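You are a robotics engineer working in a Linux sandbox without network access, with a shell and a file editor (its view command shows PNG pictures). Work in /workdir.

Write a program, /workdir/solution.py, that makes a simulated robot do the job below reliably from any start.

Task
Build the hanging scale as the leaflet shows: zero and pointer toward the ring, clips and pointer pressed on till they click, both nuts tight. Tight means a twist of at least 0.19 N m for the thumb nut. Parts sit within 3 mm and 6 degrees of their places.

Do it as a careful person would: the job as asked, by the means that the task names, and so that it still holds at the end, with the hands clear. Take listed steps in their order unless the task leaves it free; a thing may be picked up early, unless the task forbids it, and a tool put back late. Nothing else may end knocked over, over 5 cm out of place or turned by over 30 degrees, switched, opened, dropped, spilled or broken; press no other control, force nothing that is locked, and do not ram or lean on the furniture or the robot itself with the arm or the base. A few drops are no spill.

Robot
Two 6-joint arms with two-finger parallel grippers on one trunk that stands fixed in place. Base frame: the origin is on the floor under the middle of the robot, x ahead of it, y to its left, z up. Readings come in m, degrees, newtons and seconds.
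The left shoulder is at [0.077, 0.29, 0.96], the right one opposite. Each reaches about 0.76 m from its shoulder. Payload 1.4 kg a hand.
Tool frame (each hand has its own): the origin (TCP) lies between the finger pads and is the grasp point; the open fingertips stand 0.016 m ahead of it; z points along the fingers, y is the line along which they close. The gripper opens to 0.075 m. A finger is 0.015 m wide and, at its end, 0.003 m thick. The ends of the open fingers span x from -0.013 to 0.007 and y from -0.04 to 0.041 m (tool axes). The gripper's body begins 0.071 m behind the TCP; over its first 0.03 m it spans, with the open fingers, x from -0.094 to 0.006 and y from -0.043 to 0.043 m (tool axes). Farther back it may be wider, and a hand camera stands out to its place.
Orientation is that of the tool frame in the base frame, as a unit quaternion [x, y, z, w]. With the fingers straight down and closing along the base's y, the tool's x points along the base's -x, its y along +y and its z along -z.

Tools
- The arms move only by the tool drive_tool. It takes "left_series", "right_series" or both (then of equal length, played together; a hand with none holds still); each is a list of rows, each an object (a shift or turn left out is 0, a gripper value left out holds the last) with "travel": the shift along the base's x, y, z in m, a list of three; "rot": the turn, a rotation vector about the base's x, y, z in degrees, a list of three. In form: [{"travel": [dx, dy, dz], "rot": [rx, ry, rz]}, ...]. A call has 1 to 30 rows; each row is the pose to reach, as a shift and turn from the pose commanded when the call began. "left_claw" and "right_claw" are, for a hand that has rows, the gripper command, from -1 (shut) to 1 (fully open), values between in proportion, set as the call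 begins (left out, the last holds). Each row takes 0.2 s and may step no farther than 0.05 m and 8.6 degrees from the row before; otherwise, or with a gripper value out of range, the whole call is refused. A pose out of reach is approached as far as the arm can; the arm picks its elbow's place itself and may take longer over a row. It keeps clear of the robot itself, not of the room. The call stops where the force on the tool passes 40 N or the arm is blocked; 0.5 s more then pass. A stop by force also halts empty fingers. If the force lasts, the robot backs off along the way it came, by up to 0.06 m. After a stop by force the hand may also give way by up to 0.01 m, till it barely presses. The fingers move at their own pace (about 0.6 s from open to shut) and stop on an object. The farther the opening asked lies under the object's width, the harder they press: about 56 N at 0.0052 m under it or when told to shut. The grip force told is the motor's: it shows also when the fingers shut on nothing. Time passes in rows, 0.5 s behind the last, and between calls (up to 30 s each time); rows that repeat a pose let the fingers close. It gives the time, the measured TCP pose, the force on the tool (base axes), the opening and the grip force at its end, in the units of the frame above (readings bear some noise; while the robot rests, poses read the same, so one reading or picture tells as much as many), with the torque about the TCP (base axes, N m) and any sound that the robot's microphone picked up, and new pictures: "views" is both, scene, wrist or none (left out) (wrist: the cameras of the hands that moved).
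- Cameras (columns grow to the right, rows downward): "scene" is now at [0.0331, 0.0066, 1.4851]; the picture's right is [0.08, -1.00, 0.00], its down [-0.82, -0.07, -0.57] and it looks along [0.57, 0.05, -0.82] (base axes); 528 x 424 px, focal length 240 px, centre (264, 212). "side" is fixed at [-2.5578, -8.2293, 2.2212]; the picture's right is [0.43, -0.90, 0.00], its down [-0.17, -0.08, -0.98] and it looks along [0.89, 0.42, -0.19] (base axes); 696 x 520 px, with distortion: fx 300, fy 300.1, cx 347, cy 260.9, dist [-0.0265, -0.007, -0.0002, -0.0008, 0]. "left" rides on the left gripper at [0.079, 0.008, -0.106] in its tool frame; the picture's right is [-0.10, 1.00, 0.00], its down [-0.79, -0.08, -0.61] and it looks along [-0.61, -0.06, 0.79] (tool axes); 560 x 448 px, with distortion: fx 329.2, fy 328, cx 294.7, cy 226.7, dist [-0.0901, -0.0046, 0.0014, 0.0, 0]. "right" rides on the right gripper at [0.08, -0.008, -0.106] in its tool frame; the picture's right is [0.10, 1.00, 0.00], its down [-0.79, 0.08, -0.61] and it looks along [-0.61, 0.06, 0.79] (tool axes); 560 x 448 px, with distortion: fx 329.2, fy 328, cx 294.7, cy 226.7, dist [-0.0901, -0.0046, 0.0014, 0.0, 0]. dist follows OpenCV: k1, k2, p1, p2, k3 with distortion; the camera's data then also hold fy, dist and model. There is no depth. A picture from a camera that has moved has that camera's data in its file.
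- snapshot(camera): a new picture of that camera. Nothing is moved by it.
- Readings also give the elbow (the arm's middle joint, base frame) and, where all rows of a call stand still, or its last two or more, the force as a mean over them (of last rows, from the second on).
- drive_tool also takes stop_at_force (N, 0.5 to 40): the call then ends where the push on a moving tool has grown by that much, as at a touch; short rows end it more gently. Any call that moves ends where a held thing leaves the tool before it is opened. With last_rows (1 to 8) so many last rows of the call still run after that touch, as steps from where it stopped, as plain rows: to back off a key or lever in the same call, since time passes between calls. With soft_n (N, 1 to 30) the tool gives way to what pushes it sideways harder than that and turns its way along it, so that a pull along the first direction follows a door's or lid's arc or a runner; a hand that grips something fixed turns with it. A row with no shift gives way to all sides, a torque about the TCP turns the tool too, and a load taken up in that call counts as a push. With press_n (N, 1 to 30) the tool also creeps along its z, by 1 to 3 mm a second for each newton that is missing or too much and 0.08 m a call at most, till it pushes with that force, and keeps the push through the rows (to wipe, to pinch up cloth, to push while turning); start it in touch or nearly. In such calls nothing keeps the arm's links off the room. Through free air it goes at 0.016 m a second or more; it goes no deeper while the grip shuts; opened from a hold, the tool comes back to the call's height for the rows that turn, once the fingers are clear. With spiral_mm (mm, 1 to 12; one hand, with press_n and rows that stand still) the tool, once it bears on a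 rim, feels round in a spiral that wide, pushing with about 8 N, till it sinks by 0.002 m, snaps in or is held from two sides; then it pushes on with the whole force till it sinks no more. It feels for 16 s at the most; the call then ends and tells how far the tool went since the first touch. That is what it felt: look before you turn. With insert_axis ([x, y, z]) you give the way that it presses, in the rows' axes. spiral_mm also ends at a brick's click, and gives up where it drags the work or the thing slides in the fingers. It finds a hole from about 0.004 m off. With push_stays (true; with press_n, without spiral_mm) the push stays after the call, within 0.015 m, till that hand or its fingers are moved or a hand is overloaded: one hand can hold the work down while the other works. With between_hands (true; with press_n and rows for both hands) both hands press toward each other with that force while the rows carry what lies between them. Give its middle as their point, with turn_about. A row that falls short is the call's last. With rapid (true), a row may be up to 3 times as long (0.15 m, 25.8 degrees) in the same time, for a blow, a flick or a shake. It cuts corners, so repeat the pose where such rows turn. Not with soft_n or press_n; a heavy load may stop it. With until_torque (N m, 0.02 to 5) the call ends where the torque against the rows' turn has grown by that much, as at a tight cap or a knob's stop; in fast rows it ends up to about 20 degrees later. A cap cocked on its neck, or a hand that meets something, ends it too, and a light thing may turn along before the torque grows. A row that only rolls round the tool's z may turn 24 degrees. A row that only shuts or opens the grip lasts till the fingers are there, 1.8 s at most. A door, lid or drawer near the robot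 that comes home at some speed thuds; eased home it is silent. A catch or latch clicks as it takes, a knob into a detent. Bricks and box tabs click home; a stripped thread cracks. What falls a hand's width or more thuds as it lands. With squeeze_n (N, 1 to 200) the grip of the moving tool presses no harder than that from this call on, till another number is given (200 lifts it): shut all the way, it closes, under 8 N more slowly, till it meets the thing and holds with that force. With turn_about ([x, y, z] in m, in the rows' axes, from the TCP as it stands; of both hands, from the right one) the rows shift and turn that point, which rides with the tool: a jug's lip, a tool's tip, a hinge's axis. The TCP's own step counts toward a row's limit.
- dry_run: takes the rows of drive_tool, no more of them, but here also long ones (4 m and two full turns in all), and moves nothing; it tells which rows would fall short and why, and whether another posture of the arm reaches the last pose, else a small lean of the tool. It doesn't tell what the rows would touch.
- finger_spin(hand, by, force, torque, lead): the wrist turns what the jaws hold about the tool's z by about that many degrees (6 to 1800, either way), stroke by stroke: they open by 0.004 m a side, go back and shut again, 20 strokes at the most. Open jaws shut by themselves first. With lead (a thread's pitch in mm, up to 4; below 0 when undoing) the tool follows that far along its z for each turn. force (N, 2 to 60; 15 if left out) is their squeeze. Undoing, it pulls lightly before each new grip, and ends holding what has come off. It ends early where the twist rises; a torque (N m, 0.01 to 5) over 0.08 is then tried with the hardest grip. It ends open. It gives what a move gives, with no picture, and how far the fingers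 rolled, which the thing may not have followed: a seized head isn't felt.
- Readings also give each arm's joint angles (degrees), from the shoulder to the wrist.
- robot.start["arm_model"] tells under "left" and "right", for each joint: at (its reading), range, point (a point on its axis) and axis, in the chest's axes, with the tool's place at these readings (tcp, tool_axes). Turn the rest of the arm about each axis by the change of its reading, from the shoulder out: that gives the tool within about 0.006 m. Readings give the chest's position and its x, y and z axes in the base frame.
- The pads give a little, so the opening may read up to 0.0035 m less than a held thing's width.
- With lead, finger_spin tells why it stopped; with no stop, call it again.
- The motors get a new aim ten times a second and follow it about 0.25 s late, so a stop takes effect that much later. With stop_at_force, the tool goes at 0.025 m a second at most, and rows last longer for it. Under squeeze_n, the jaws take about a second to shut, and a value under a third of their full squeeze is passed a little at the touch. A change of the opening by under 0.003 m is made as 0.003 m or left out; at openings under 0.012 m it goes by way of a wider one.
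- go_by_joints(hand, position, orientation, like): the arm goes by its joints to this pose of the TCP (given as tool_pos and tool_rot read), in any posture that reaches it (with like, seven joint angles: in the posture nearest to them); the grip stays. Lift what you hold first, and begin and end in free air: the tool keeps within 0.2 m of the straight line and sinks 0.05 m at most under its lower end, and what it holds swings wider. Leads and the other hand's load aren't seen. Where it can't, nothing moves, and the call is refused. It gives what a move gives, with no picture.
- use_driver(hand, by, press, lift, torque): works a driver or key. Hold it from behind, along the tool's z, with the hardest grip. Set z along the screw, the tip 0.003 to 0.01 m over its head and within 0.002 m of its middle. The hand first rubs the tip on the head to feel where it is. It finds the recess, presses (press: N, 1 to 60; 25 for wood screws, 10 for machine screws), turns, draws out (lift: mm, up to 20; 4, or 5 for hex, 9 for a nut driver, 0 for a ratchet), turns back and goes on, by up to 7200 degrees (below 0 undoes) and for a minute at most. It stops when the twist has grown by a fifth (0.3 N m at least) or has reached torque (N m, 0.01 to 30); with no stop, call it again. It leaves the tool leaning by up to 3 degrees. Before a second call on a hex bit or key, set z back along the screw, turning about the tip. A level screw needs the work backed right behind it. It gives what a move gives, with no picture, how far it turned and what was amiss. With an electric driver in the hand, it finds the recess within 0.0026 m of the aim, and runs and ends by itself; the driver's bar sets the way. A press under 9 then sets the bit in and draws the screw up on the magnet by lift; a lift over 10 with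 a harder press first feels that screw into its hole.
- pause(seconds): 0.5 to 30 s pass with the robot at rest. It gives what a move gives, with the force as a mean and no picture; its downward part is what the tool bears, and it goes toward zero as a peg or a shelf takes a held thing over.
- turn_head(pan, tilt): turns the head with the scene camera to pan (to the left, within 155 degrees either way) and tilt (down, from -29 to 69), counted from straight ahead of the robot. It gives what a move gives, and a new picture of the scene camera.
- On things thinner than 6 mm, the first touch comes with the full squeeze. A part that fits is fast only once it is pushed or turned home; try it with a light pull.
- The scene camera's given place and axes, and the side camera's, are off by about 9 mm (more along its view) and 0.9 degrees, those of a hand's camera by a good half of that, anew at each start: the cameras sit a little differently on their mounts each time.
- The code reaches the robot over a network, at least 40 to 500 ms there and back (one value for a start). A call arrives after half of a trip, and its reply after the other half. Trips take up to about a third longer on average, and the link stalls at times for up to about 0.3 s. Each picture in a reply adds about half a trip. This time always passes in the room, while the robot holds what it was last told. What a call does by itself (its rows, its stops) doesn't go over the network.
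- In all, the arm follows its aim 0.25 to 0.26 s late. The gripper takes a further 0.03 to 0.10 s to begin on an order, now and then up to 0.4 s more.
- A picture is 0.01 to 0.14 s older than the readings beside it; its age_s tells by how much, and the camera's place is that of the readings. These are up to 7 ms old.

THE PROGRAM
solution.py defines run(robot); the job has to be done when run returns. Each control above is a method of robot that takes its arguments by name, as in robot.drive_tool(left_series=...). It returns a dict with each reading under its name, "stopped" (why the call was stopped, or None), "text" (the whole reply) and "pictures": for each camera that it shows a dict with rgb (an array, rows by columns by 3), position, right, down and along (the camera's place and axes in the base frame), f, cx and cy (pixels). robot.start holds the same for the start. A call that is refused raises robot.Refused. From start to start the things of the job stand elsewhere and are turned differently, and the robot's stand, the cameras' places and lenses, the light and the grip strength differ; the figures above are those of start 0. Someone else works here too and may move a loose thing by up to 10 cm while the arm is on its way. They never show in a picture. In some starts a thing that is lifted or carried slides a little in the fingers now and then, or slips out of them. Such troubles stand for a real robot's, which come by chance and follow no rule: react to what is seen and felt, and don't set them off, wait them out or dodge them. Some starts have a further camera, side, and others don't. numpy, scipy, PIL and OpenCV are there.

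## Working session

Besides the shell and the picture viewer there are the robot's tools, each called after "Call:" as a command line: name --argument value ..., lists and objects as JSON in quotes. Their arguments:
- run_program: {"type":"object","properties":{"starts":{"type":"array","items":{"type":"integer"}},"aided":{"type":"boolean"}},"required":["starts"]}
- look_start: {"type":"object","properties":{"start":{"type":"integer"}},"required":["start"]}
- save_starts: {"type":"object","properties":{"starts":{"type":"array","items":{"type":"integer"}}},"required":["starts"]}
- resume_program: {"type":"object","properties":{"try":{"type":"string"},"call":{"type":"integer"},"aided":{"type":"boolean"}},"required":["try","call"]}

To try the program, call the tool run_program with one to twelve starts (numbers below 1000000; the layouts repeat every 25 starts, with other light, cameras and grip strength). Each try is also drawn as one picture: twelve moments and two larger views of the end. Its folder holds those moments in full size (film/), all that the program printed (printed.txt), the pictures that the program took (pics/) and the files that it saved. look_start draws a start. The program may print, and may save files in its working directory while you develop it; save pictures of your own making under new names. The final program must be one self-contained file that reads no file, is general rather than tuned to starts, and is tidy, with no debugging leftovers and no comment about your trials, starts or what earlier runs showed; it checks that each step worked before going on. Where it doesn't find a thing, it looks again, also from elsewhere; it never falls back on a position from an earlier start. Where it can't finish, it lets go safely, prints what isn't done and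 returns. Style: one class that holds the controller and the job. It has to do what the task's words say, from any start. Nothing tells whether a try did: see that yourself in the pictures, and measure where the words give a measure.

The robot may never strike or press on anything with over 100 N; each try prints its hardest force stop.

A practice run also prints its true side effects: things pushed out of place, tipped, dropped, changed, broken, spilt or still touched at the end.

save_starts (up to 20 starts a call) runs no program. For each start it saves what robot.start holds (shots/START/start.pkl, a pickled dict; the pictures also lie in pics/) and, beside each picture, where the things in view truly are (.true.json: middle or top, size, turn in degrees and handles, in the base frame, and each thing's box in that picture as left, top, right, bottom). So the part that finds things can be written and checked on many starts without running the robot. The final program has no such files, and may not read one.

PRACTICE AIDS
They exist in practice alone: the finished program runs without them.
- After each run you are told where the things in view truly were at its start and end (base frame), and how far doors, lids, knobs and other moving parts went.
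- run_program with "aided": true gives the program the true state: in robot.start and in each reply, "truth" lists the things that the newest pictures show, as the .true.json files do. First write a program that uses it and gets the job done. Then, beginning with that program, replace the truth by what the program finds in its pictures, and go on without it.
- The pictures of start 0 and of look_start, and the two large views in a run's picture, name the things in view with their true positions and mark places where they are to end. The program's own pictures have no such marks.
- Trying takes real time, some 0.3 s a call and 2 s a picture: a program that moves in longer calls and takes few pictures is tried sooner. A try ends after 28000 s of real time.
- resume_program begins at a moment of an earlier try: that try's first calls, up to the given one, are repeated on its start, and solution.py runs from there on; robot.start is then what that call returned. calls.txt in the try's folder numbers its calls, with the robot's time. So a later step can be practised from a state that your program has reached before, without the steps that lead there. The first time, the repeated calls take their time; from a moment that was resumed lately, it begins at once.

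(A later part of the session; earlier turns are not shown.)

```bash
cd /workdir && cat src/p1.py src/p2.py
```

```text
"""Builds the hanging scale: finds the parts with the hand cameras, then fits them in the leaflet's order."""
import cv2
import numpy as np
from scipy.linalg import block_diag
from scipy.optimize import least_squares
from scipy.spatial import ConvexHull
from scipy.spatial.transform import Rotation as Rot

MM, DEG = 1e-3, np.pi / 180
HANDS = ('left', 'right')


# ---------------------------------------------------------------- poses

def frame(pos=(0, 0, 0), rot=np.eye(3)):
    pos, rot = np.asarray(pos, float), np.asarray(rot, float)
    T = np.zeros(np.broadcast_shapes(pos.shape[:-1], rot.shape[:-2]) + (4, 4))
    T[..., :3, :3], T[..., :3, 3], T[..., 3, 3] = rot, pos, 1
    return T


def turn(axis, degrees):
    """Poses that are turned about one axis."""
    return frame(rot=Rot.from_rotvec(np.multiply.outer(np.radians(degrees), np.eye(3)['xyz'.index(axis)])).as_matrix())


def inv(T):
    R = np.swapaxes(T[..., :3, :3], -1, -2)
    return frame(-(R @ T[..., :3, 3:])[..., 0], R)


def carry(T, points):
    return np.asarray(points) @ T[:3, :3].T + T[:3, 3]


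def raised(T, height):
    return frame((0, 0, height)) @ T


def twist(x):
    return frame(x[..., :3], Rot.from_rotvec(x[..., 3:]).as_matrix())


def untwist(T):
    return np.concatenate([T[..., :3, 3], Rot.from_matrix(T[..., :3, :3]).as_rotvec()], -1)


def gap(A, B):
    """The shift and the turn, along the base's axes, that take pose A to pose B."""
    return untwist(frame(B[..., :3, 3] - A[..., :3, 3], B[..., :3, :3] @ np.swapaxes(A[..., :3, :3], -1, -2)))


def length(v):
    return np.linalg.norm(v, axis=-1)


def unit(v):
    return v / np.maximum(length(v), 1e-12)[..., None]


def heading(T):
    return np.degrees(np.arctan2(T[1, 0] - T[0, 1], T[0, 0] + T[1, 1]))


def doubt(T, shift, rise, lean, spin):
    """The covariance, in a body's own axes, of errors (mm and degrees) sideways, upward, in tilt and in heading."""
    R = np.kron(np.eye(2), T[:3, :3])
    return R.T @ np.diag(np.square([shift * MM, shift * MM, rise * MM, lean * DEG, lean * DEG, spin * DEG])) @ R


# ---------------------------------------------------------------- solids

COLOURS = {'blue': (45, 95, 160), 'steel': (120, 118, 118), 'black': (42, 42, 46), 'void': (8, 8, 8), 'brass': (175, 130, 30),
           'zinc': (205, 205, 210), 'paper': (225, 215, 205), 'red': (200, 25, 25), 'wood': (120, 75, 40),
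           'bench': (75, 125, 90), 'hand': (45, 43, 43), 'glass': (105, 120, 105)}
MATERIALS = list(COLOURS)
ALBEDO = np.array(list(COLOURS.values()), float)


def hull(corners, material, drawn=True):
    """A convex solid from its corners (mm). One that isn't drawn only hides what lies behind it."""
    v = np.array(corners, float) * MM
    planes = ConvexHull(v).equations
    planes = planes[np.sort(np.unique(planes.round(6) + 0.0, axis=0, return_index=True)[1])]
    on = np.abs(v @ planes[:, :3].T + planes[:, 3]) < 1e-7
    lines = [(v[i], v[j]) for i in range(len(v)) for j in range(i) if drawn and (on[i] & on[j]).sum() >= 2]
    return dict(planes=planes, lines=lines, material=MATERIALS.index(material), blocks=[v],
                centre=v.mean(0), reach=length(v - v.mean(0)).max())


def prism(outline, z0, z1, material, drawn=True):
    return hull([(x, y, z) for z in (z0, z1) for x, y in outline], material, drawn)


def box(x0, x1, y0, y1, z0, z1, material, drawn=True):
    return prism([(x0, y0), (x1, y0), (x1, y1), (x0, y1)], z0, z1, material, drawn)


def tube(x, y, z0, z1, radius, material, bore=0.0, arc=None, lying=False):
    """A cylinder or tube along z (mm). Lying: along y, with y for its height. arc limits it to a range of degrees."""
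    R = np.array([[1., 0, 0], [0, 0, 1], [0, -1, 0]]) if lying else np.eye(3)
    centre = np.array((x, (z0 + z1) / 2, y) if lying else (x, y, (z0 + z1) / 2)) * MM
    half, radius, bore = abs(z1 - z0) / 2 * MM, radius * MM, bore * MM
    a = np.radians(np.linspace(*(arc or (0, 360)), 33 if radius > 0.02 else 13))
    rims = np.array([np.c_[r * np.cos(a), r * np.sin(a), 0 * a + z] for r in (radius, bore) for z in (-half, half)])
    rims = rims @ R.T + centre
    blocks = [rims[:, i:i + 2].reshape(-1, 3) for i in range(len(a) - 1)] if bore else [rims[:2].reshape(-1, 3)]
    return dict(R=R, centre=centre, half=half, radius=radius, bore=bore, material=MATERIALS.index(material),
                arc=None if arc is None else np.radians(arc), reach=np.hypot(half, radius), blocks=blocks)


def hole(x, y, z, radius):
    """The dark mouth of a bore."""
    return tube(x, y, z - 0.02, z + 0.02, radius, 'void')


def moved(solids, T):
    out = []
    for s in solids:
        s = dict(s, centre=carry(T, s['centre']), blocks=[carry(T, b) for b in s['blocks']])
        if 'planes' in s:
            s.update(planes=s['planes'] @ inv(T), lines=[carry(T, ends) for ends in s['lines']])
        else:
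            s.update(R=T[:3, :3] @ s['R'])
        out.append(s)
    return out


def corners(solids):
    return np.vstack([b for s in solids for b in s['blocks']])


def hit_solid(s, eye, rays):
    """Distance to a solid along each ray from the eye (inf: none), and the normal there."""
    with np.errstate(divide='ignore', invalid='ignore'):
        if 'planes' in s:
            N = s['planes'][:, :3]
            rate = rays @ N.T
            t = -(N @ eye + s['planes'][:, 3]) / rate
            enter = np.where(rate < 0, t, -np.inf)
            near, far = enter.max(1), np.where(rate >= 0, t, np.inf).min(1)
            return np.where((near < far) & (near > 0), near, np.inf), N[enter.argmax(1)]
        o, d = (eye - s['centre']) @ s['R'], rays @ s['R']
        a, b = d[:, 0] ** 2 + d[:, 1] ** 2, d[:, :2] @ o[:2]
        best, normal = np.full(len(d), np.inf), np.zeros_like(d)
        cap = np.sign(o[2])
        for radius, side in ((s['radius'], 1), (s['bore'], -1), (None, 0)):
            if radius == 0:
                continue
            if side:
                t = (-b - side * np.sqrt(b * b - a * (o[:2] @ o[:2] - radius ** 2))) / a
                p = o + t[:, None] * d
                ok, n = np.abs(p[:, 2]) <= s['half'], p * (side / radius, side / radius, 0)
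            else:
                t = (cap * s['half'] - o[2]) / d[:, 2]
                p = o + t[:, None] * d
                r = np.hypot(p[:, 0], p[:, 1])
                ok, n = (r <= s['radius']) & (r >= s['bore']), np.broadcast_to((0, 0, cap), d.shape)
            ok &= (t > 0) & (t < best)
            if s['arc'] is not None:
                ok &= (np.arctan2(p[:, 1], p[:, 0]) - s['arc'][0]) % (2 * np.pi) <= s['arc'][1] - s['arc'][0]
            best[ok], normal[ok] = t[ok], n[ok]
        return best, normal @ s['R'].T


def cast(scene, rays):
    """What rays from the camera meet in a scene of (solids, pose in the camera): distance, normal, material, body."""
    dist, normal = np.full(len(rays), np.inf), np.zeros_like(rays)
    material, body = np.full(len(rays), MATERIALS.index('bench')), np.full(len(rays), -1)
    for k, (solids, T) in enumerate(scene):
        eye, local = -T[:3, 3] @ T[:3, :3], rays @ T[:3, :3]
        to, reach = np.array([s['centre'] for s in solids]) - eye, np.array([s['reach'] for s in solids])
        close = (to @ local.T) ** 2 > ((to * to).sum(1) - reach ** 2 - 1e-9)[:, None]
        for j in np.flatnonzero(close.any(1)):
            near = np.flatnonzero(close[j])
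            t, n = hit_solid(solids[j], eye, local[near])
            first = t < dist[near]
            i = near[first]
            dist[i], normal[i], material[i], body[i] = t[first], n[first] @ T[:3, :3].T, solids[j]['material'], k
    return dist, normal, material, body


def outline(solids, eye, step):
    """Points and directions along every edge and contour of the solids as seen from the eye, hidden or not."""
    points, ways = [], []

    def spaced(span, least):
        n = max(least, int(span / step))
        return (np.arange(n) + 0.5) / n

    def line(a, b):
        u = spaced(length(b - a), 1)
        points.append(a + u[:, None] * (b - a))
        ways.append(np.tile(unit(b - a), (len(u), 1)))

    def spoke(s, a):
        return np.stack([np.cos(a), np.sin(a), 0 * a], -1) @ s['R'].T

    for s in solids:
        if 'planes' in s:
            for a, b in s['lines']:
                line(a, b)
            continue
        a0, a1 = (0, 2 * np.pi) if s['arc'] is None else s['arc']
        up = s['R'][:, 2] * s['half']
        for r in filter(None, (s['radius'], s['bore'])):
            a = a0 + (a1 - a0) * spaced(r * (a1 - a0), 12)
            for end in (up, -up) if s['half'] > 0.2 * MM else (up,):
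                points.append(s['centre'] + end + r * spoke(s, a))
                ways.append(spoke(s, a + np.pi / 2))
        o = (eye - s['centre']) @ s['R']
        spread = np.arccos(min(1.0, s['radius'] / max(np.hypot(o[0], o[1]), 1e-9)))
        uprights = [(s['radius'], np.arctan2(o[1], o[0]) + k * spread) for k in (1, -1)]
        if s['arc'] is not None:
            uprights += [(r, a) for r in (s['radius'], s['bore']) for a in (a0, a1)]
        for r, a in uprights if s['half'] > 0.5 * MM else ():
            foot = s['centre'] + r * spoke(s, np.float64(a))
            line(foot - up, foot + up)
    return np.vstack(points), np.vstack(ways)


# ---------------------------------------------------------------- fitting solids to the edges in a picture

HUE_FIRST = np.float32(2.0 * np.eye(3) - 1.3 / 3)  # a change of hue counts for more than a shadow


def make_view(picture):
    K = np.array([[picture['f'], 0, picture['cx']], [0, picture.get('fy', picture['f']), picture['cy']], [0, 0, 1.]])
    axes = Rot.from_matrix(np.array([picture['right'], picture['down'], picture['along']]).T).as_matrix()
    return dict(K=K, dist=np.array(picture.get('dist', np.zeros(5)), float), rgb=np.ascontiguousarray(picture['rgb']),
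                read=frame(picture['position'], axes))


def per_picture(work):
    """Keeps what is worked out from a view's picture, for the latest picture only."""
    kept = [None, None]

    def result(view):
        if kept[0] is not view['rgb']:
            kept[:] = view['rgb'], work(view)
        return kept[1]
    return result


@per_picture
def tones(view):
    gain = np.float32(100.0 / max(np.percentile(view['rgb'].max(2), 70), 20))
    return np.log(cv2.GaussianBlur(np.float32(view['rgb']), (0, 0), 0.7) * gain + 25) @ HUE_FIRST


@per_picture
def slopes(view):
    soft = cv2.GaussianBlur(tones(view), (0, 0), 1.0)
    return [cv2.copyMakeBorder(cv2.Sobel(soft, cv2.CV_32F, *d, scale=0.125), *[64] * 4, cv2.BORDER_CONSTANT) for d in ((1, 0), (0, 1))]


def project(view, p):
    """Pixels of points in the camera's frame."""
    k1, k2, p1, p2, k3 = view['dist']
    z = np.maximum(p[..., 2], 1e-3)
    x, y = p[..., 0] / z, p[..., 1] / z
    r = np.minimum(x * x + y * y, 2.0)
    g = 1 + r * (k1 + r * (k2 + r * k3))
    K = view['K']
    return np.stack([K[0, 0] * (x * g + 2 * p1 * x * y + p2 * (r + 2 * x * x)) + K[0, 2],
                     K[1, 1] * (y * g + p1 * (r + 2 * y * y) + 2 * p2 * x * y) + K[1, 2]], -1)


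def rays_at(view, pixels):
    pixels, stop = np.array(pixels, float).reshape(-1, 1, 2), (cv2.TERM_CRITERIA_COUNT, 12, 0)
    xy = cv2.undistortPointsIter(pixels, view['K'], view['dist'], None, None, stop)[:, 0]
    return unit(np.c_[xy, np.ones(len(xy))])


def inside(view, p, border=4):
    uv, size = project(view, p), np.array(view['rgb'].shape[1::-1])
    return (p[..., 2] > 0.02) & (uv > border).all(-1) & (uv < size - 1 - border).all(-1)


def sample(image, pixels):
    grid = pixels.astype(np.float32)
    return cv2.remap(image, grid[..., 0], grid[..., 1], cv2.INTER_LINEAR, borderMode=cv2.BORDER_REPLICATE)


def edges(view, solids, T, others, spacing=3.0):
    """The edges of a body that should show in a view, with the change of colour to be expected across each."""
    P, W = outline(solids, inv(T)[:3, 3], spacing * length(T[:3, 3]) / view['K'][0, 0])
    scene, p = [(solids, T)] + list(others), carry(T, P)
    keep = np.flatnonzero(inside(view, p))
    keep = keep[cast(scene, unit(p[keep]))[0] > length(p[keep]) - 0.5 * MM]
    if len(keep) < 10:
        return None
    uv = project(view, p[keep])
    across = unit(project(view, carry(T, P[keep] + 1e-4 * W[keep])) - uv)[:, ::-1] * (1, -1)
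    _, normal, material, body = cast(scene, rays_at(view, np.vstack([uv - 1.2 * across, uv + 1.2 * across])))
    shade = np.where(body < 0, 1.0, 0.62 + 0.38 * np.maximum(normal @ view['read'][2, :3], -0.3))
    tone = (np.log(ALBEDO[material] * shade[:, None] * 0.8 + 25) @ HUE_FIRST).reshape(2, -1, 3)
    size = length(tone[1] - tone[0])
    own, change = body.reshape(2, -1) == 0, unit(tone[1] - tone[0])
    fold = np.equal(*material.reshape(2, -1))
    good = (size > 0.15) & own.any(0) & ~(fold & (material[:len(fold)] == MATERIALS.index('black')))
    if good.sum() < 10:
        return None
    e = dict(P=P[keep], W=W[keep], change=change, size=size, across=across, fold=fold,
             growth=np.c_[1.0 * own[0] - own[1], np.tanh(change.sum(1) * 2)])
    return {name: values[good] for name, values in e.items()}


def find_edges(view, e, T, reach):
    """Where each expected edge lies in the picture: its normal, its offset along that (px), and its strength."""
    uv = project(view, carry(T, e['P']))
    across = unit(project(view, carry(T, e['P'] + 1e-4 * e['W'])) - uv)[:, ::-1] * (1, -1)
    s = np.arange(-reach - 1, reach + 1.01, 0.5)
    line, along = uv[:, None] + s[None, :, None] * across[:, None], across[:, None, ::-1] * (1, -1)
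    profile = np.einsum('nsc,nc->ns', sum(sample(tones(view), line + k * along) for k in (-1, 0, 1)) / 3, e['change'])
    slope, s = profile[:, 2:] - profile[:, :-2], s[1:-1]
    slope = np.where(e['fold'][:, None], np.maximum(slope, -0.7 * slope), slope)
    mid = slope[:, 1:-1]
    peak = (mid >= slope[:, :-2]) & (mid > slope[:, 2:]) & (mid > 0.012)
    merit = peak * np.minimum(mid, 0.25 * e['size'][:, None]) * np.exp(-0.5 * (s[1:-1] / (0.7 * reach)) ** 2)
    i, n = merit.argmax(1) + 1, np.arange(len(uv))
    a, b, c = slope[n, i - 1], slope[n, i], slope[n, i + 1]
    offset = s[i] + 0.25 * np.clip((a - c) / np.minimum(a - 2 * b + c, -1e-9), -1, 1)
    return across, offset, np.where(merit.max(1) > 0, b, 0)


def pose_rates(view, P, T, across):
    """How far each edge point moves along its normal (px) for a shift and a turn of the body in its own axes."""
    p = carry(T, P)
    uv = project(view, p)
    g = np.stack([((project(view, p + 1e-5 * T[:3, k]) - uv) * across).sum(1) / 1e-5 for k in range(3)], 1)
    return np.hstack([g, np.cross(P, g)])


def slide(view, e, T, reach):
    """Shifts a body in the picture, by up to reach px, to where its edges show best. Gives the pose and its merit."""
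    uv = project(view, carry(T, e['P']))
    pick = slice(None, None, max(1, len(uv) // 200))
    (gx, gy), n = slopes(view), 2 * reach + 1
    total, most = np.zeros((n, n), np.float32), 0.04 + 0.05 * e['size'][pick]
    first = np.rint(uv[pick]).astype(int) + 64 - reach
    for (u, v), (nx, ny), change, cap in zip(first, e['across'][pick], e['change'][pick], most):
        total += np.clip(gx[v:v + n, u:u + n] @ np.float32(nx * change) + gy[v:v + n, u:u + n] @ np.float32(ny * change), -0.03, cap)
    dv, du = np.array(np.unravel_index(total.argmax(), total.shape)) - reach
    a, b = rays_at(view, [uv.mean(0), uv.mean(0) + (du, dv)])
    return frame(rot=Rot.from_rotvec(np.cross(a, b)).as_matrix()) @ T, total.max() / most.sum()


def fit(view, solids, T0, spread, others=(), reaches=(5, 3, 2), search=0, start=None, spacing=3.0):
    """The pose of a body in the camera's frame from its edges, given a guess T0 with the covariance spread.

    Blur makes outlines and bright faces grow or shrink a little, so two such amounts are fitted along with the pose.
    share is the part of the expected edges that was found in place."""
    prior, T = block_diag(np.linalg.inv(spread), np.eye(2) / 0.4 ** 2), T0 if start is None else start
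    lost = dict(T=T0, share=0.0, count=0, cov=spread)
    if search:
        e = edges(view, solids, T, others, spacing)
        if e is None:
            return lost
        T = slide(view, e, T, search)[0]
    for reach in reaches:
        e = edges(view, solids, T, others, spacing)
        if e is None:
            return lost
        for _ in range(2):
            across, offset, strength = find_edges(view, e, T, reach)
            J = np.c_[pose_rates(view, e['P'], T, across), e['growth']]
            x, off = np.zeros(8), np.r_[untwist(inv(T0) @ T), 0, 0]
            for _ in range(4):
                miss = offset - J @ x
                w = np.minimum(strength / 0.08, 1) / (1 + (miss / (0.25 * reach)) ** 2) ** 2 / (0.4 * reach) ** 2
                H = J.T @ (w[:, None] * J) + prior
                x = np.linalg.solve(H, J.T @ (w * offset) - prior @ off)
            T = T @ twist(x[:6])
    good = (strength > 0.025) & (np.abs(miss) < 1.0)
    return dict(T=T, share=np.average(good, weights=np.minimum(e['size'], 0.8)), count=int(good.sum()), cov=np.linalg.inv(H)[:6, :6])


# ---------------------------------------------------------------- the parts (mm; z up from their foot, y to the ring)

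def crossbar():
    return [box(-41, 41, -5, 5, 0, 6, 'steel'), box(-9, 9, -9, 9, 0, 6.5, 'steel'), hole(0, 0, 6.5, 3.2),
            tube(-34, 0, 6, 15.5, 2, 'steel'), tube(34, 0, 6, 15.5, 2, 'steel')]


def both_sides(make):
    return make(-1) + make(1)


SHAPES = {
    'case': [tube(0, 0, 0, 4.1, 85.3, 'blue'), tube(0, 0, 4.1, 23.2, 2.1, 'steel'),
             tube(0, 0, 4.1, 45.8, 85.3, 'blue', 81.7, (-84.5, 85.4)), tube(0, 0, 4.1, 45.8, 85.3, 'blue', 81.7, (94.6, 264.5)),
             tube(0, 52, 4.1, 16.2, 2.5, 'steel'), tube(0, -48, 4.1, 16.2, 2.5, 'steel')] + both_sides(lambda k: [
                 box(k * 84, k * 118, -12.3, 12.3, 39.6, 45.2, 'blue'), tube(k * 106, 0, 45.2, 64.4, 2.9, 'steel'),
                 tube(k * 58, 0, 4.1, 22, 5.7, 'steel'), tube(k * 58, 0, 22, 34.4, 2.9, 'steel'),
                 tube(k * 53.9, 53.9, 4.1, 41.8, 3.3, 'blue'), tube(k * 53.9, -53.9, 4.1, 41.8, 3.3, 'blue')]),
    'hook bar': crossbar() + [box(-4, 4, -52, 0, 0, 6, 'steel'), box(9.8, 16, 0, 69, 0, 6, 'steel'), box(8, 9.9, 9, 69, 0, 6, 'steel', False),
                              tube(0, -74, 1.2, 4.4, 17.4, 'steel', 11.7, (-135, 90))],
    'hanger': crossbar() + [box(-4, 4, 0, 51, 0, 6, 'steel'), tube(0, 68.1, 1, 6, 18.8, 'steel', 12)],
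    'spring': [tube(0, 6.5, -33.7, 33.7, 6.55, 'black', lying=True)] + both_sides(
        lambda k: [tube(0, k * 50, 6.3, 6.5, 6.1, 'black', 4)]),
    'pinion': [tube(0, 0, 0, 10, 7.5, 'brass'), tube(0, 0, 10, 52.8, 5.7, 'brass'), tube(0, 0, 52.8, 60, 2.8, 'brass')],
    'bridge': [box(-68, 68, -10, 10, 0, 5.5, 'zinc'), hole(0, 0, 5.5, 6.26), hole(-58, 0, 5.5, 3.1), hole(58, 0, 5.5, 3.1)],
    'clip': [tube(0, 0, 1, 10, 7.8, 'black'), tube(0, 0, 10, 11.8, 6.5, 'black'), tube(0, 0, 0, 1, 7.2, 'black'), hole(0, 0, 0, 3)],
    'dial': [tube(0, 0, 0, 2, 80.5, 'paper'), tube(0, 0, 1.98, 2.02, 78, 'red', 75.3), tube(0, 0, 2, 10.4, 13.5, 'black', 6.8),
             prism([(0, 61.5), (6.2, 76), (-6.2, 76)], 1.98, 2.02, 'red')],
    'pointer': [tube(0, 0, 0, 11.3, 7.8, 'red'), prism([(-3.6, 6), (3.6, 6), (0.8, 67), (-0.8, 67)], 0, 1.7, 'red'),
                prism([(-3.7, -6), (3.7, -6), (6.1, -24.9), (-6.1, -24.9)], 0, 1.7, 'red')],
    'cover': [tube(0, 0, 0, 26.4, 86.3, 'blue', 78), tube(0, 0, 26.4, 30, 83.3, 'blue', 76.8), tube(0, 0, 27.4, 27.5, 76.8, 'glass')]
    + both_sides(lambda k: [box(k * 84, k * 119, -12.2, 12.2, 0, 9.6, 'blue'), hole(k * 106, 0, 9.6, 3.35)]),
    'nut': [tube(0, 0, 0, 21, 5.7, 'brass'), tube(0, 0, 21, 33, 12.7, 'brass'), hole(0, 0, 0, 3.3)],
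    'cradle': [box(-129, 129, -80, 80, 0, 18, 'wood')] + both_sides(lambda k: [
        tube(k * x, j * y, 18, z, 6, 'wood') for j in (-1, 1) for x, y, z in ((65, 65, 41), (101, 19, 62))]),
    'board': [box(-130, 130, -55, 55, 0, 8, 'wood'), box(-4, 4, 8, 48, 8, 17, 'wood'), box(-89, -81, 8, 48, 8, 17, 'wood'),
              tube(50, -27, 8, 18, 2, 'steel'), tube(105, -27, 8, 18, 2, 'steel')],
}
SITE = [tube(0, 0, 0, 50, 105, 'blue'), box(-135, 135, -25, 25, 0, 70, 'blue'), box(-25, 25, -150, 150, 0, 20, 'blue')]
POINTS = {kind: corners(solids) for kind, solids in SHAPES.items()}
MIDDLE = {kind: (p.min(0) + p.max(0)) / 2 for kind, p in POINTS.items()}
KIT = {'board': 1, 'pinion': 1, 'cover': 1, 'dial': 1, 'hook bar': 1, 'hanger': 1, 'bridge': 1, 'spring': 2, 'pointer': 1,
       'nut': 2, 'clip': 2}
CRADLE = 18 * MM
ROUND = ('pinion', 'clip', 'nut')
TWO_WAYS = ('spring', 'bridge', 'cover')

# Where each part sits in the case.
SEATS = {kind: [frame(np.array(p) * MM) for p in places] for kind, places in {
    'hook bar': [(0, -48, 4)], 'hanger': [(0, 52, 4)], 'spring': [(-34, 2, 6), (34, 2, 6)],
    'pinion': [(0, 0, 4)], 'bridge': [(0, 0, 22)], 'clip': [(-58, 0, 28), (58, 0, 28)], 'dial': [(0, 0, 42)],
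    'pointer': [(0, 0, 56)], 'cover': [(0, 0, 46)], 'nut': [(-106, 0, 55.5), (106, 0, 55.5)]}.items()}
# The heights in the case at which a part's foot meets what it goes over.
GATES = {'hook bar': [17.5], 'hanger': [17.5], 'spring': [15], 'pinion': [24], 'bridge': [57, 35.5], 'clip': [35.5],
         'dial': [57], 'pointer': [64], 'cover': [65.5], 'nut': [65.5]}
ORDER = [(kind, i) for kind, seats in SEATS.items() for i in range(len(seats))]

# Where each part can be pinched: x, y, z, heading of the closing line, width, reach of the tips past that point, cost.
BAR = [(x, 0, 3.5, 90, 10, 2.5, abs(x) / 20) for x in (-25, -21, -17, 17, 21, 25)]
PINCHES = {
    'case': [(83.5 * np.cos(a * DEG), 83.5 * np.sin(a * DEG), 37, a, 3.7, 12, 0)
             for q in range(0, 360, 90) for a in (q + 22, q + 29, q + 62, q + 72)],
    'hook bar': BAR + [(12.4, y, 3.5, 0, 7.5, 2.5, np.hypot(y, 12) / 20) for y in (18, 26, 40, 58)]
    + [(0, -y, 3.5, 0, 8, 2.5, y / 20) for y in (18, 23, 45)],
    'hanger': BAR + [(0, y, 3.5, 0, 8, 2.5, y / 20) for y in (18, 42)] + [(0, 68, 3.5, a, 37.5, 2.5, 3.5) for a in (-45, 0, 45)],
    'spring': [(0, y, 6.5, 0, 13, 4.5, abs(y) / 20) for y in (-22, 0, 22)],
    'pinion': [(0, 0, 42, 0, 11.4, 9, 0)],
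    'bridge': [(x, 0, 3.2, 90, 20, 2.2, abs(x) / 25) for x in (-50, -20, 0, 20, 50)],
    'clip': [(0, 0, 5.6, 0, 15.2, 4, 0), (0, 0, 6.7, 0, 15.2, 2.5, 0.5), (0, 0, 4.5, 0, 15.2, 2.5, 0.7)],
    'dial': [(0, 0, 6.8, a, 27, 3.3, 0) for a in range(0, 180, 15)],
    'pointer': [(0, 0, 6.8, a, 15.6, 3.6, abs(a) / 90) for a in range(-90, 90, 15)],
    'cover': [(x, 0, 5, 90, 24.4, 4, 0) for x in (-111, -104, 104, 111)],
    'nut': [(0, 0, 27, 0, 25.4, 6, 0)],
}
# Where else a fingertip can press on a part to draw it nearer.
HANDLES = {kind: [(r * np.cos(a), r * np.sin(a), 0) for a in np.radians(np.arange(0, 360, 20))] for kind, r in (('dial', 62), ('cover', 64))}


def middle(kind, T):
    return carry(T, MIDDLE[kind])


def flesh(solids):
    """Points that fill solids, some 7 mm apart."""
    p = np.vstack([(b + u * (b[:, None] - b)).reshape(-1, 3) for s in solids for b in s['blocks']
                   for u in np.linspace(0, 0.5, 2 + int(np.ptp(b, axis=0).max() / 0.016))])
    return p[np.unique(np.rint(p / 0.007), axis=0, return_index=True)[1]]


FLESH = {kind: flesh(SHAPES[kind]) for kind in PINCHES}


def footprint(kind, T):
    """Points that cover a part as seen from above."""
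    p = carry(T, FLESH[kind])[:, :2]
    return p[np.unique(np.rint(p / 0.007), axis=0, return_index=True)[1]]


def trailed(kind, T, handle, step):
    """The pose of a part after a point of it is drawn along the bench by a short step."""
    p = carry(T, FLESH[kind]) - handle
    angle = -np.cross(p.mean(0), step)[2] / (p[:, :2] ** 2).sum(1).mean()
    return frame(handle + step) @ turn('z', np.degrees(angle)) @ frame(-handle) @ T


def alike(kind, T):
    """The poses of a part that can't be told from T. A round part on its side has its x axis level."""
    if kind in TWO_WAYS:
        return T @ turn('z', [0, 180])
    if kind not in ROUND:
        return T[None]
    if abs(T[2, 2]) > 0.94:
        return T @ turn('z', np.arange(0, 360, 15))
    return T @ turn('z', np.degrees(np.arctan2(-T[2, 0], T[2, 1])) + np.array([0, 180]))



def rests(kind, step):
    """The ways a part can lie on a level top, with its middle over the origin; headings go by so many degrees."""
    turns = turn('z', np.arange(0, 180 if kind in TWO_WAYS + ('case', 'board') else 360, step))
    poses = np.array([np.eye(4), turn('x', 180), *turns @ turn('x', 90)]) if kind in ROUND else turns
    poses = poses @ frame(-MIDDLE[kind])
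    poses[:, 2, 3] -= (poses[:, 2, :3] @ POINTS[kind].T).min(1) + poses[:, 2, 3]
    return poses


# ---------------------------------------------------------------- finding parts by their colour and outline

HUES = {'bench': (0, 0), 'blue': (-0.19, 0.59), 'grey': (0.33, 0.22), 'wood': (0.68, -0.15), 'brass': (0.72, -0.9), 'red': (1.4, 0.1)}
GREYS = {'black': (-9, 0.1), 'steel': (-9, 0.9), 'zinc': (0.1, 9), 'paper': (0.2, 9)}  # brightness beside the bench's


def coloured(view, material):
    """The pixels of a view that may be of a material. Colours are judged against the green of the bench."""
    if 'hue' not in view:
        L = np.log(cv2.GaussianBlur(view['rgb'].astype(np.float32), (0, 0), 0.8) + 6)
        green = L[(L[..., 1] - L[..., 0] > 0.17) & (L[..., 1] - L[..., 2] > 0.03)]
        L -= np.median(green, 0) if len(green) > 2000 else np.median(L) + np.array([0.1, 0.45, 0.25])
        chroma, light = L[..., ::2] - L[..., 1:2], L.mean(2)
        apart = np.array([length(chroma - np.float32(h)) for h in HUES.values()])
        apart[0] = 2 * apart[0] + (light < -0.9)
        view.update(hue=np.uint8(apart.argmin(0)), light=np.int8(30 * light.clip(-4, 4)))
    low, high = 30 * np.array(GREYS.get(material, (-9, 9)))
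    return (view['hue'] == list(HUES).index('grey' if material in GREYS else material)) & (view['light'] > low) & (view['light'] < high)


def stencil(view, kind, T):
    """A part's outline, to score a picture by: positive on its main colour, negative just around. Also its corner's pixel."""
    blocks = [(b, 1 + (s['material'] != SHAPES[kind][0]['material'])) for s in SHAPES[kind] for b in s['blocks']]
    uv = project(view, carry(T, POINTS[kind])).clip(-200, 800)
    corner = uv.min(0).astype(int) - 8
    mask, outlines = np.zeros((uv.max(0) - corner).astype(int)[::-1] + 9, np.uint8), np.int32(np.rint((uv - corner) * 8))
    for (block, value), end in zip(blocks, np.cumsum([len(b) for b, _ in blocks])):
        cv2.fillConvexPoly(mask, cv2.convexHull(outlines[end - len(block):end]), value, shift=3)
    main, around = mask == 1, (cv2.dilate(mask, disc(6)) > 0) & (cv2.dilate(mask, disc(1)) == 0)
    return np.float32(main / max(main.sum(), 1) - around / around.sum()) / 2, corner


def match(view, signs, kind, T, reach):
    """How well a part's outline matches the signs (+1: its colour, -1: another) within reach px; and the pixel of its middle."""
    weights, corner = stencil(view, kind, T)
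    size = np.array(weights.shape[::-1]) + 2 * reach
    window = cv2.warpAffine(signs, np.c_[np.eye(2), reach - corner], tuple(size), flags=cv2.INTER_NEAREST)
    _, score, _, at = cv2.minMaxLoc(cv2.matchTemplate(window, weights, cv2.TM_CCORR))
    return score, project(view, carry(T, MIDDLE[kind])) + at - reach


def find_zero(view, T):
    """A dial's pose with its y axis on the red zero mark; None if that doesn't show."""
    a = np.radians(np.arange(360))
    p = carry(T, np.stack([np.c_[-r * np.sin(a), r * np.cos(a), 0 * a + 0.002] for r in (0.067, 0.069, 0.071)]))
    rgb = np.log(sample(view['rgb'], project(view, p)) + 6.0)
    red = np.where(inside(view, p), 2 * rgb[..., 0] - rgb[..., 1] - rgb[..., 2], 0).min(0)
    red = sum(np.roll(red, k) for k in range(-2, 3)) / 5
    return T @ turn('z', red.argmax()) if red.max() > max(np.percentile(red, 90), 0) + 0.5 else None
```

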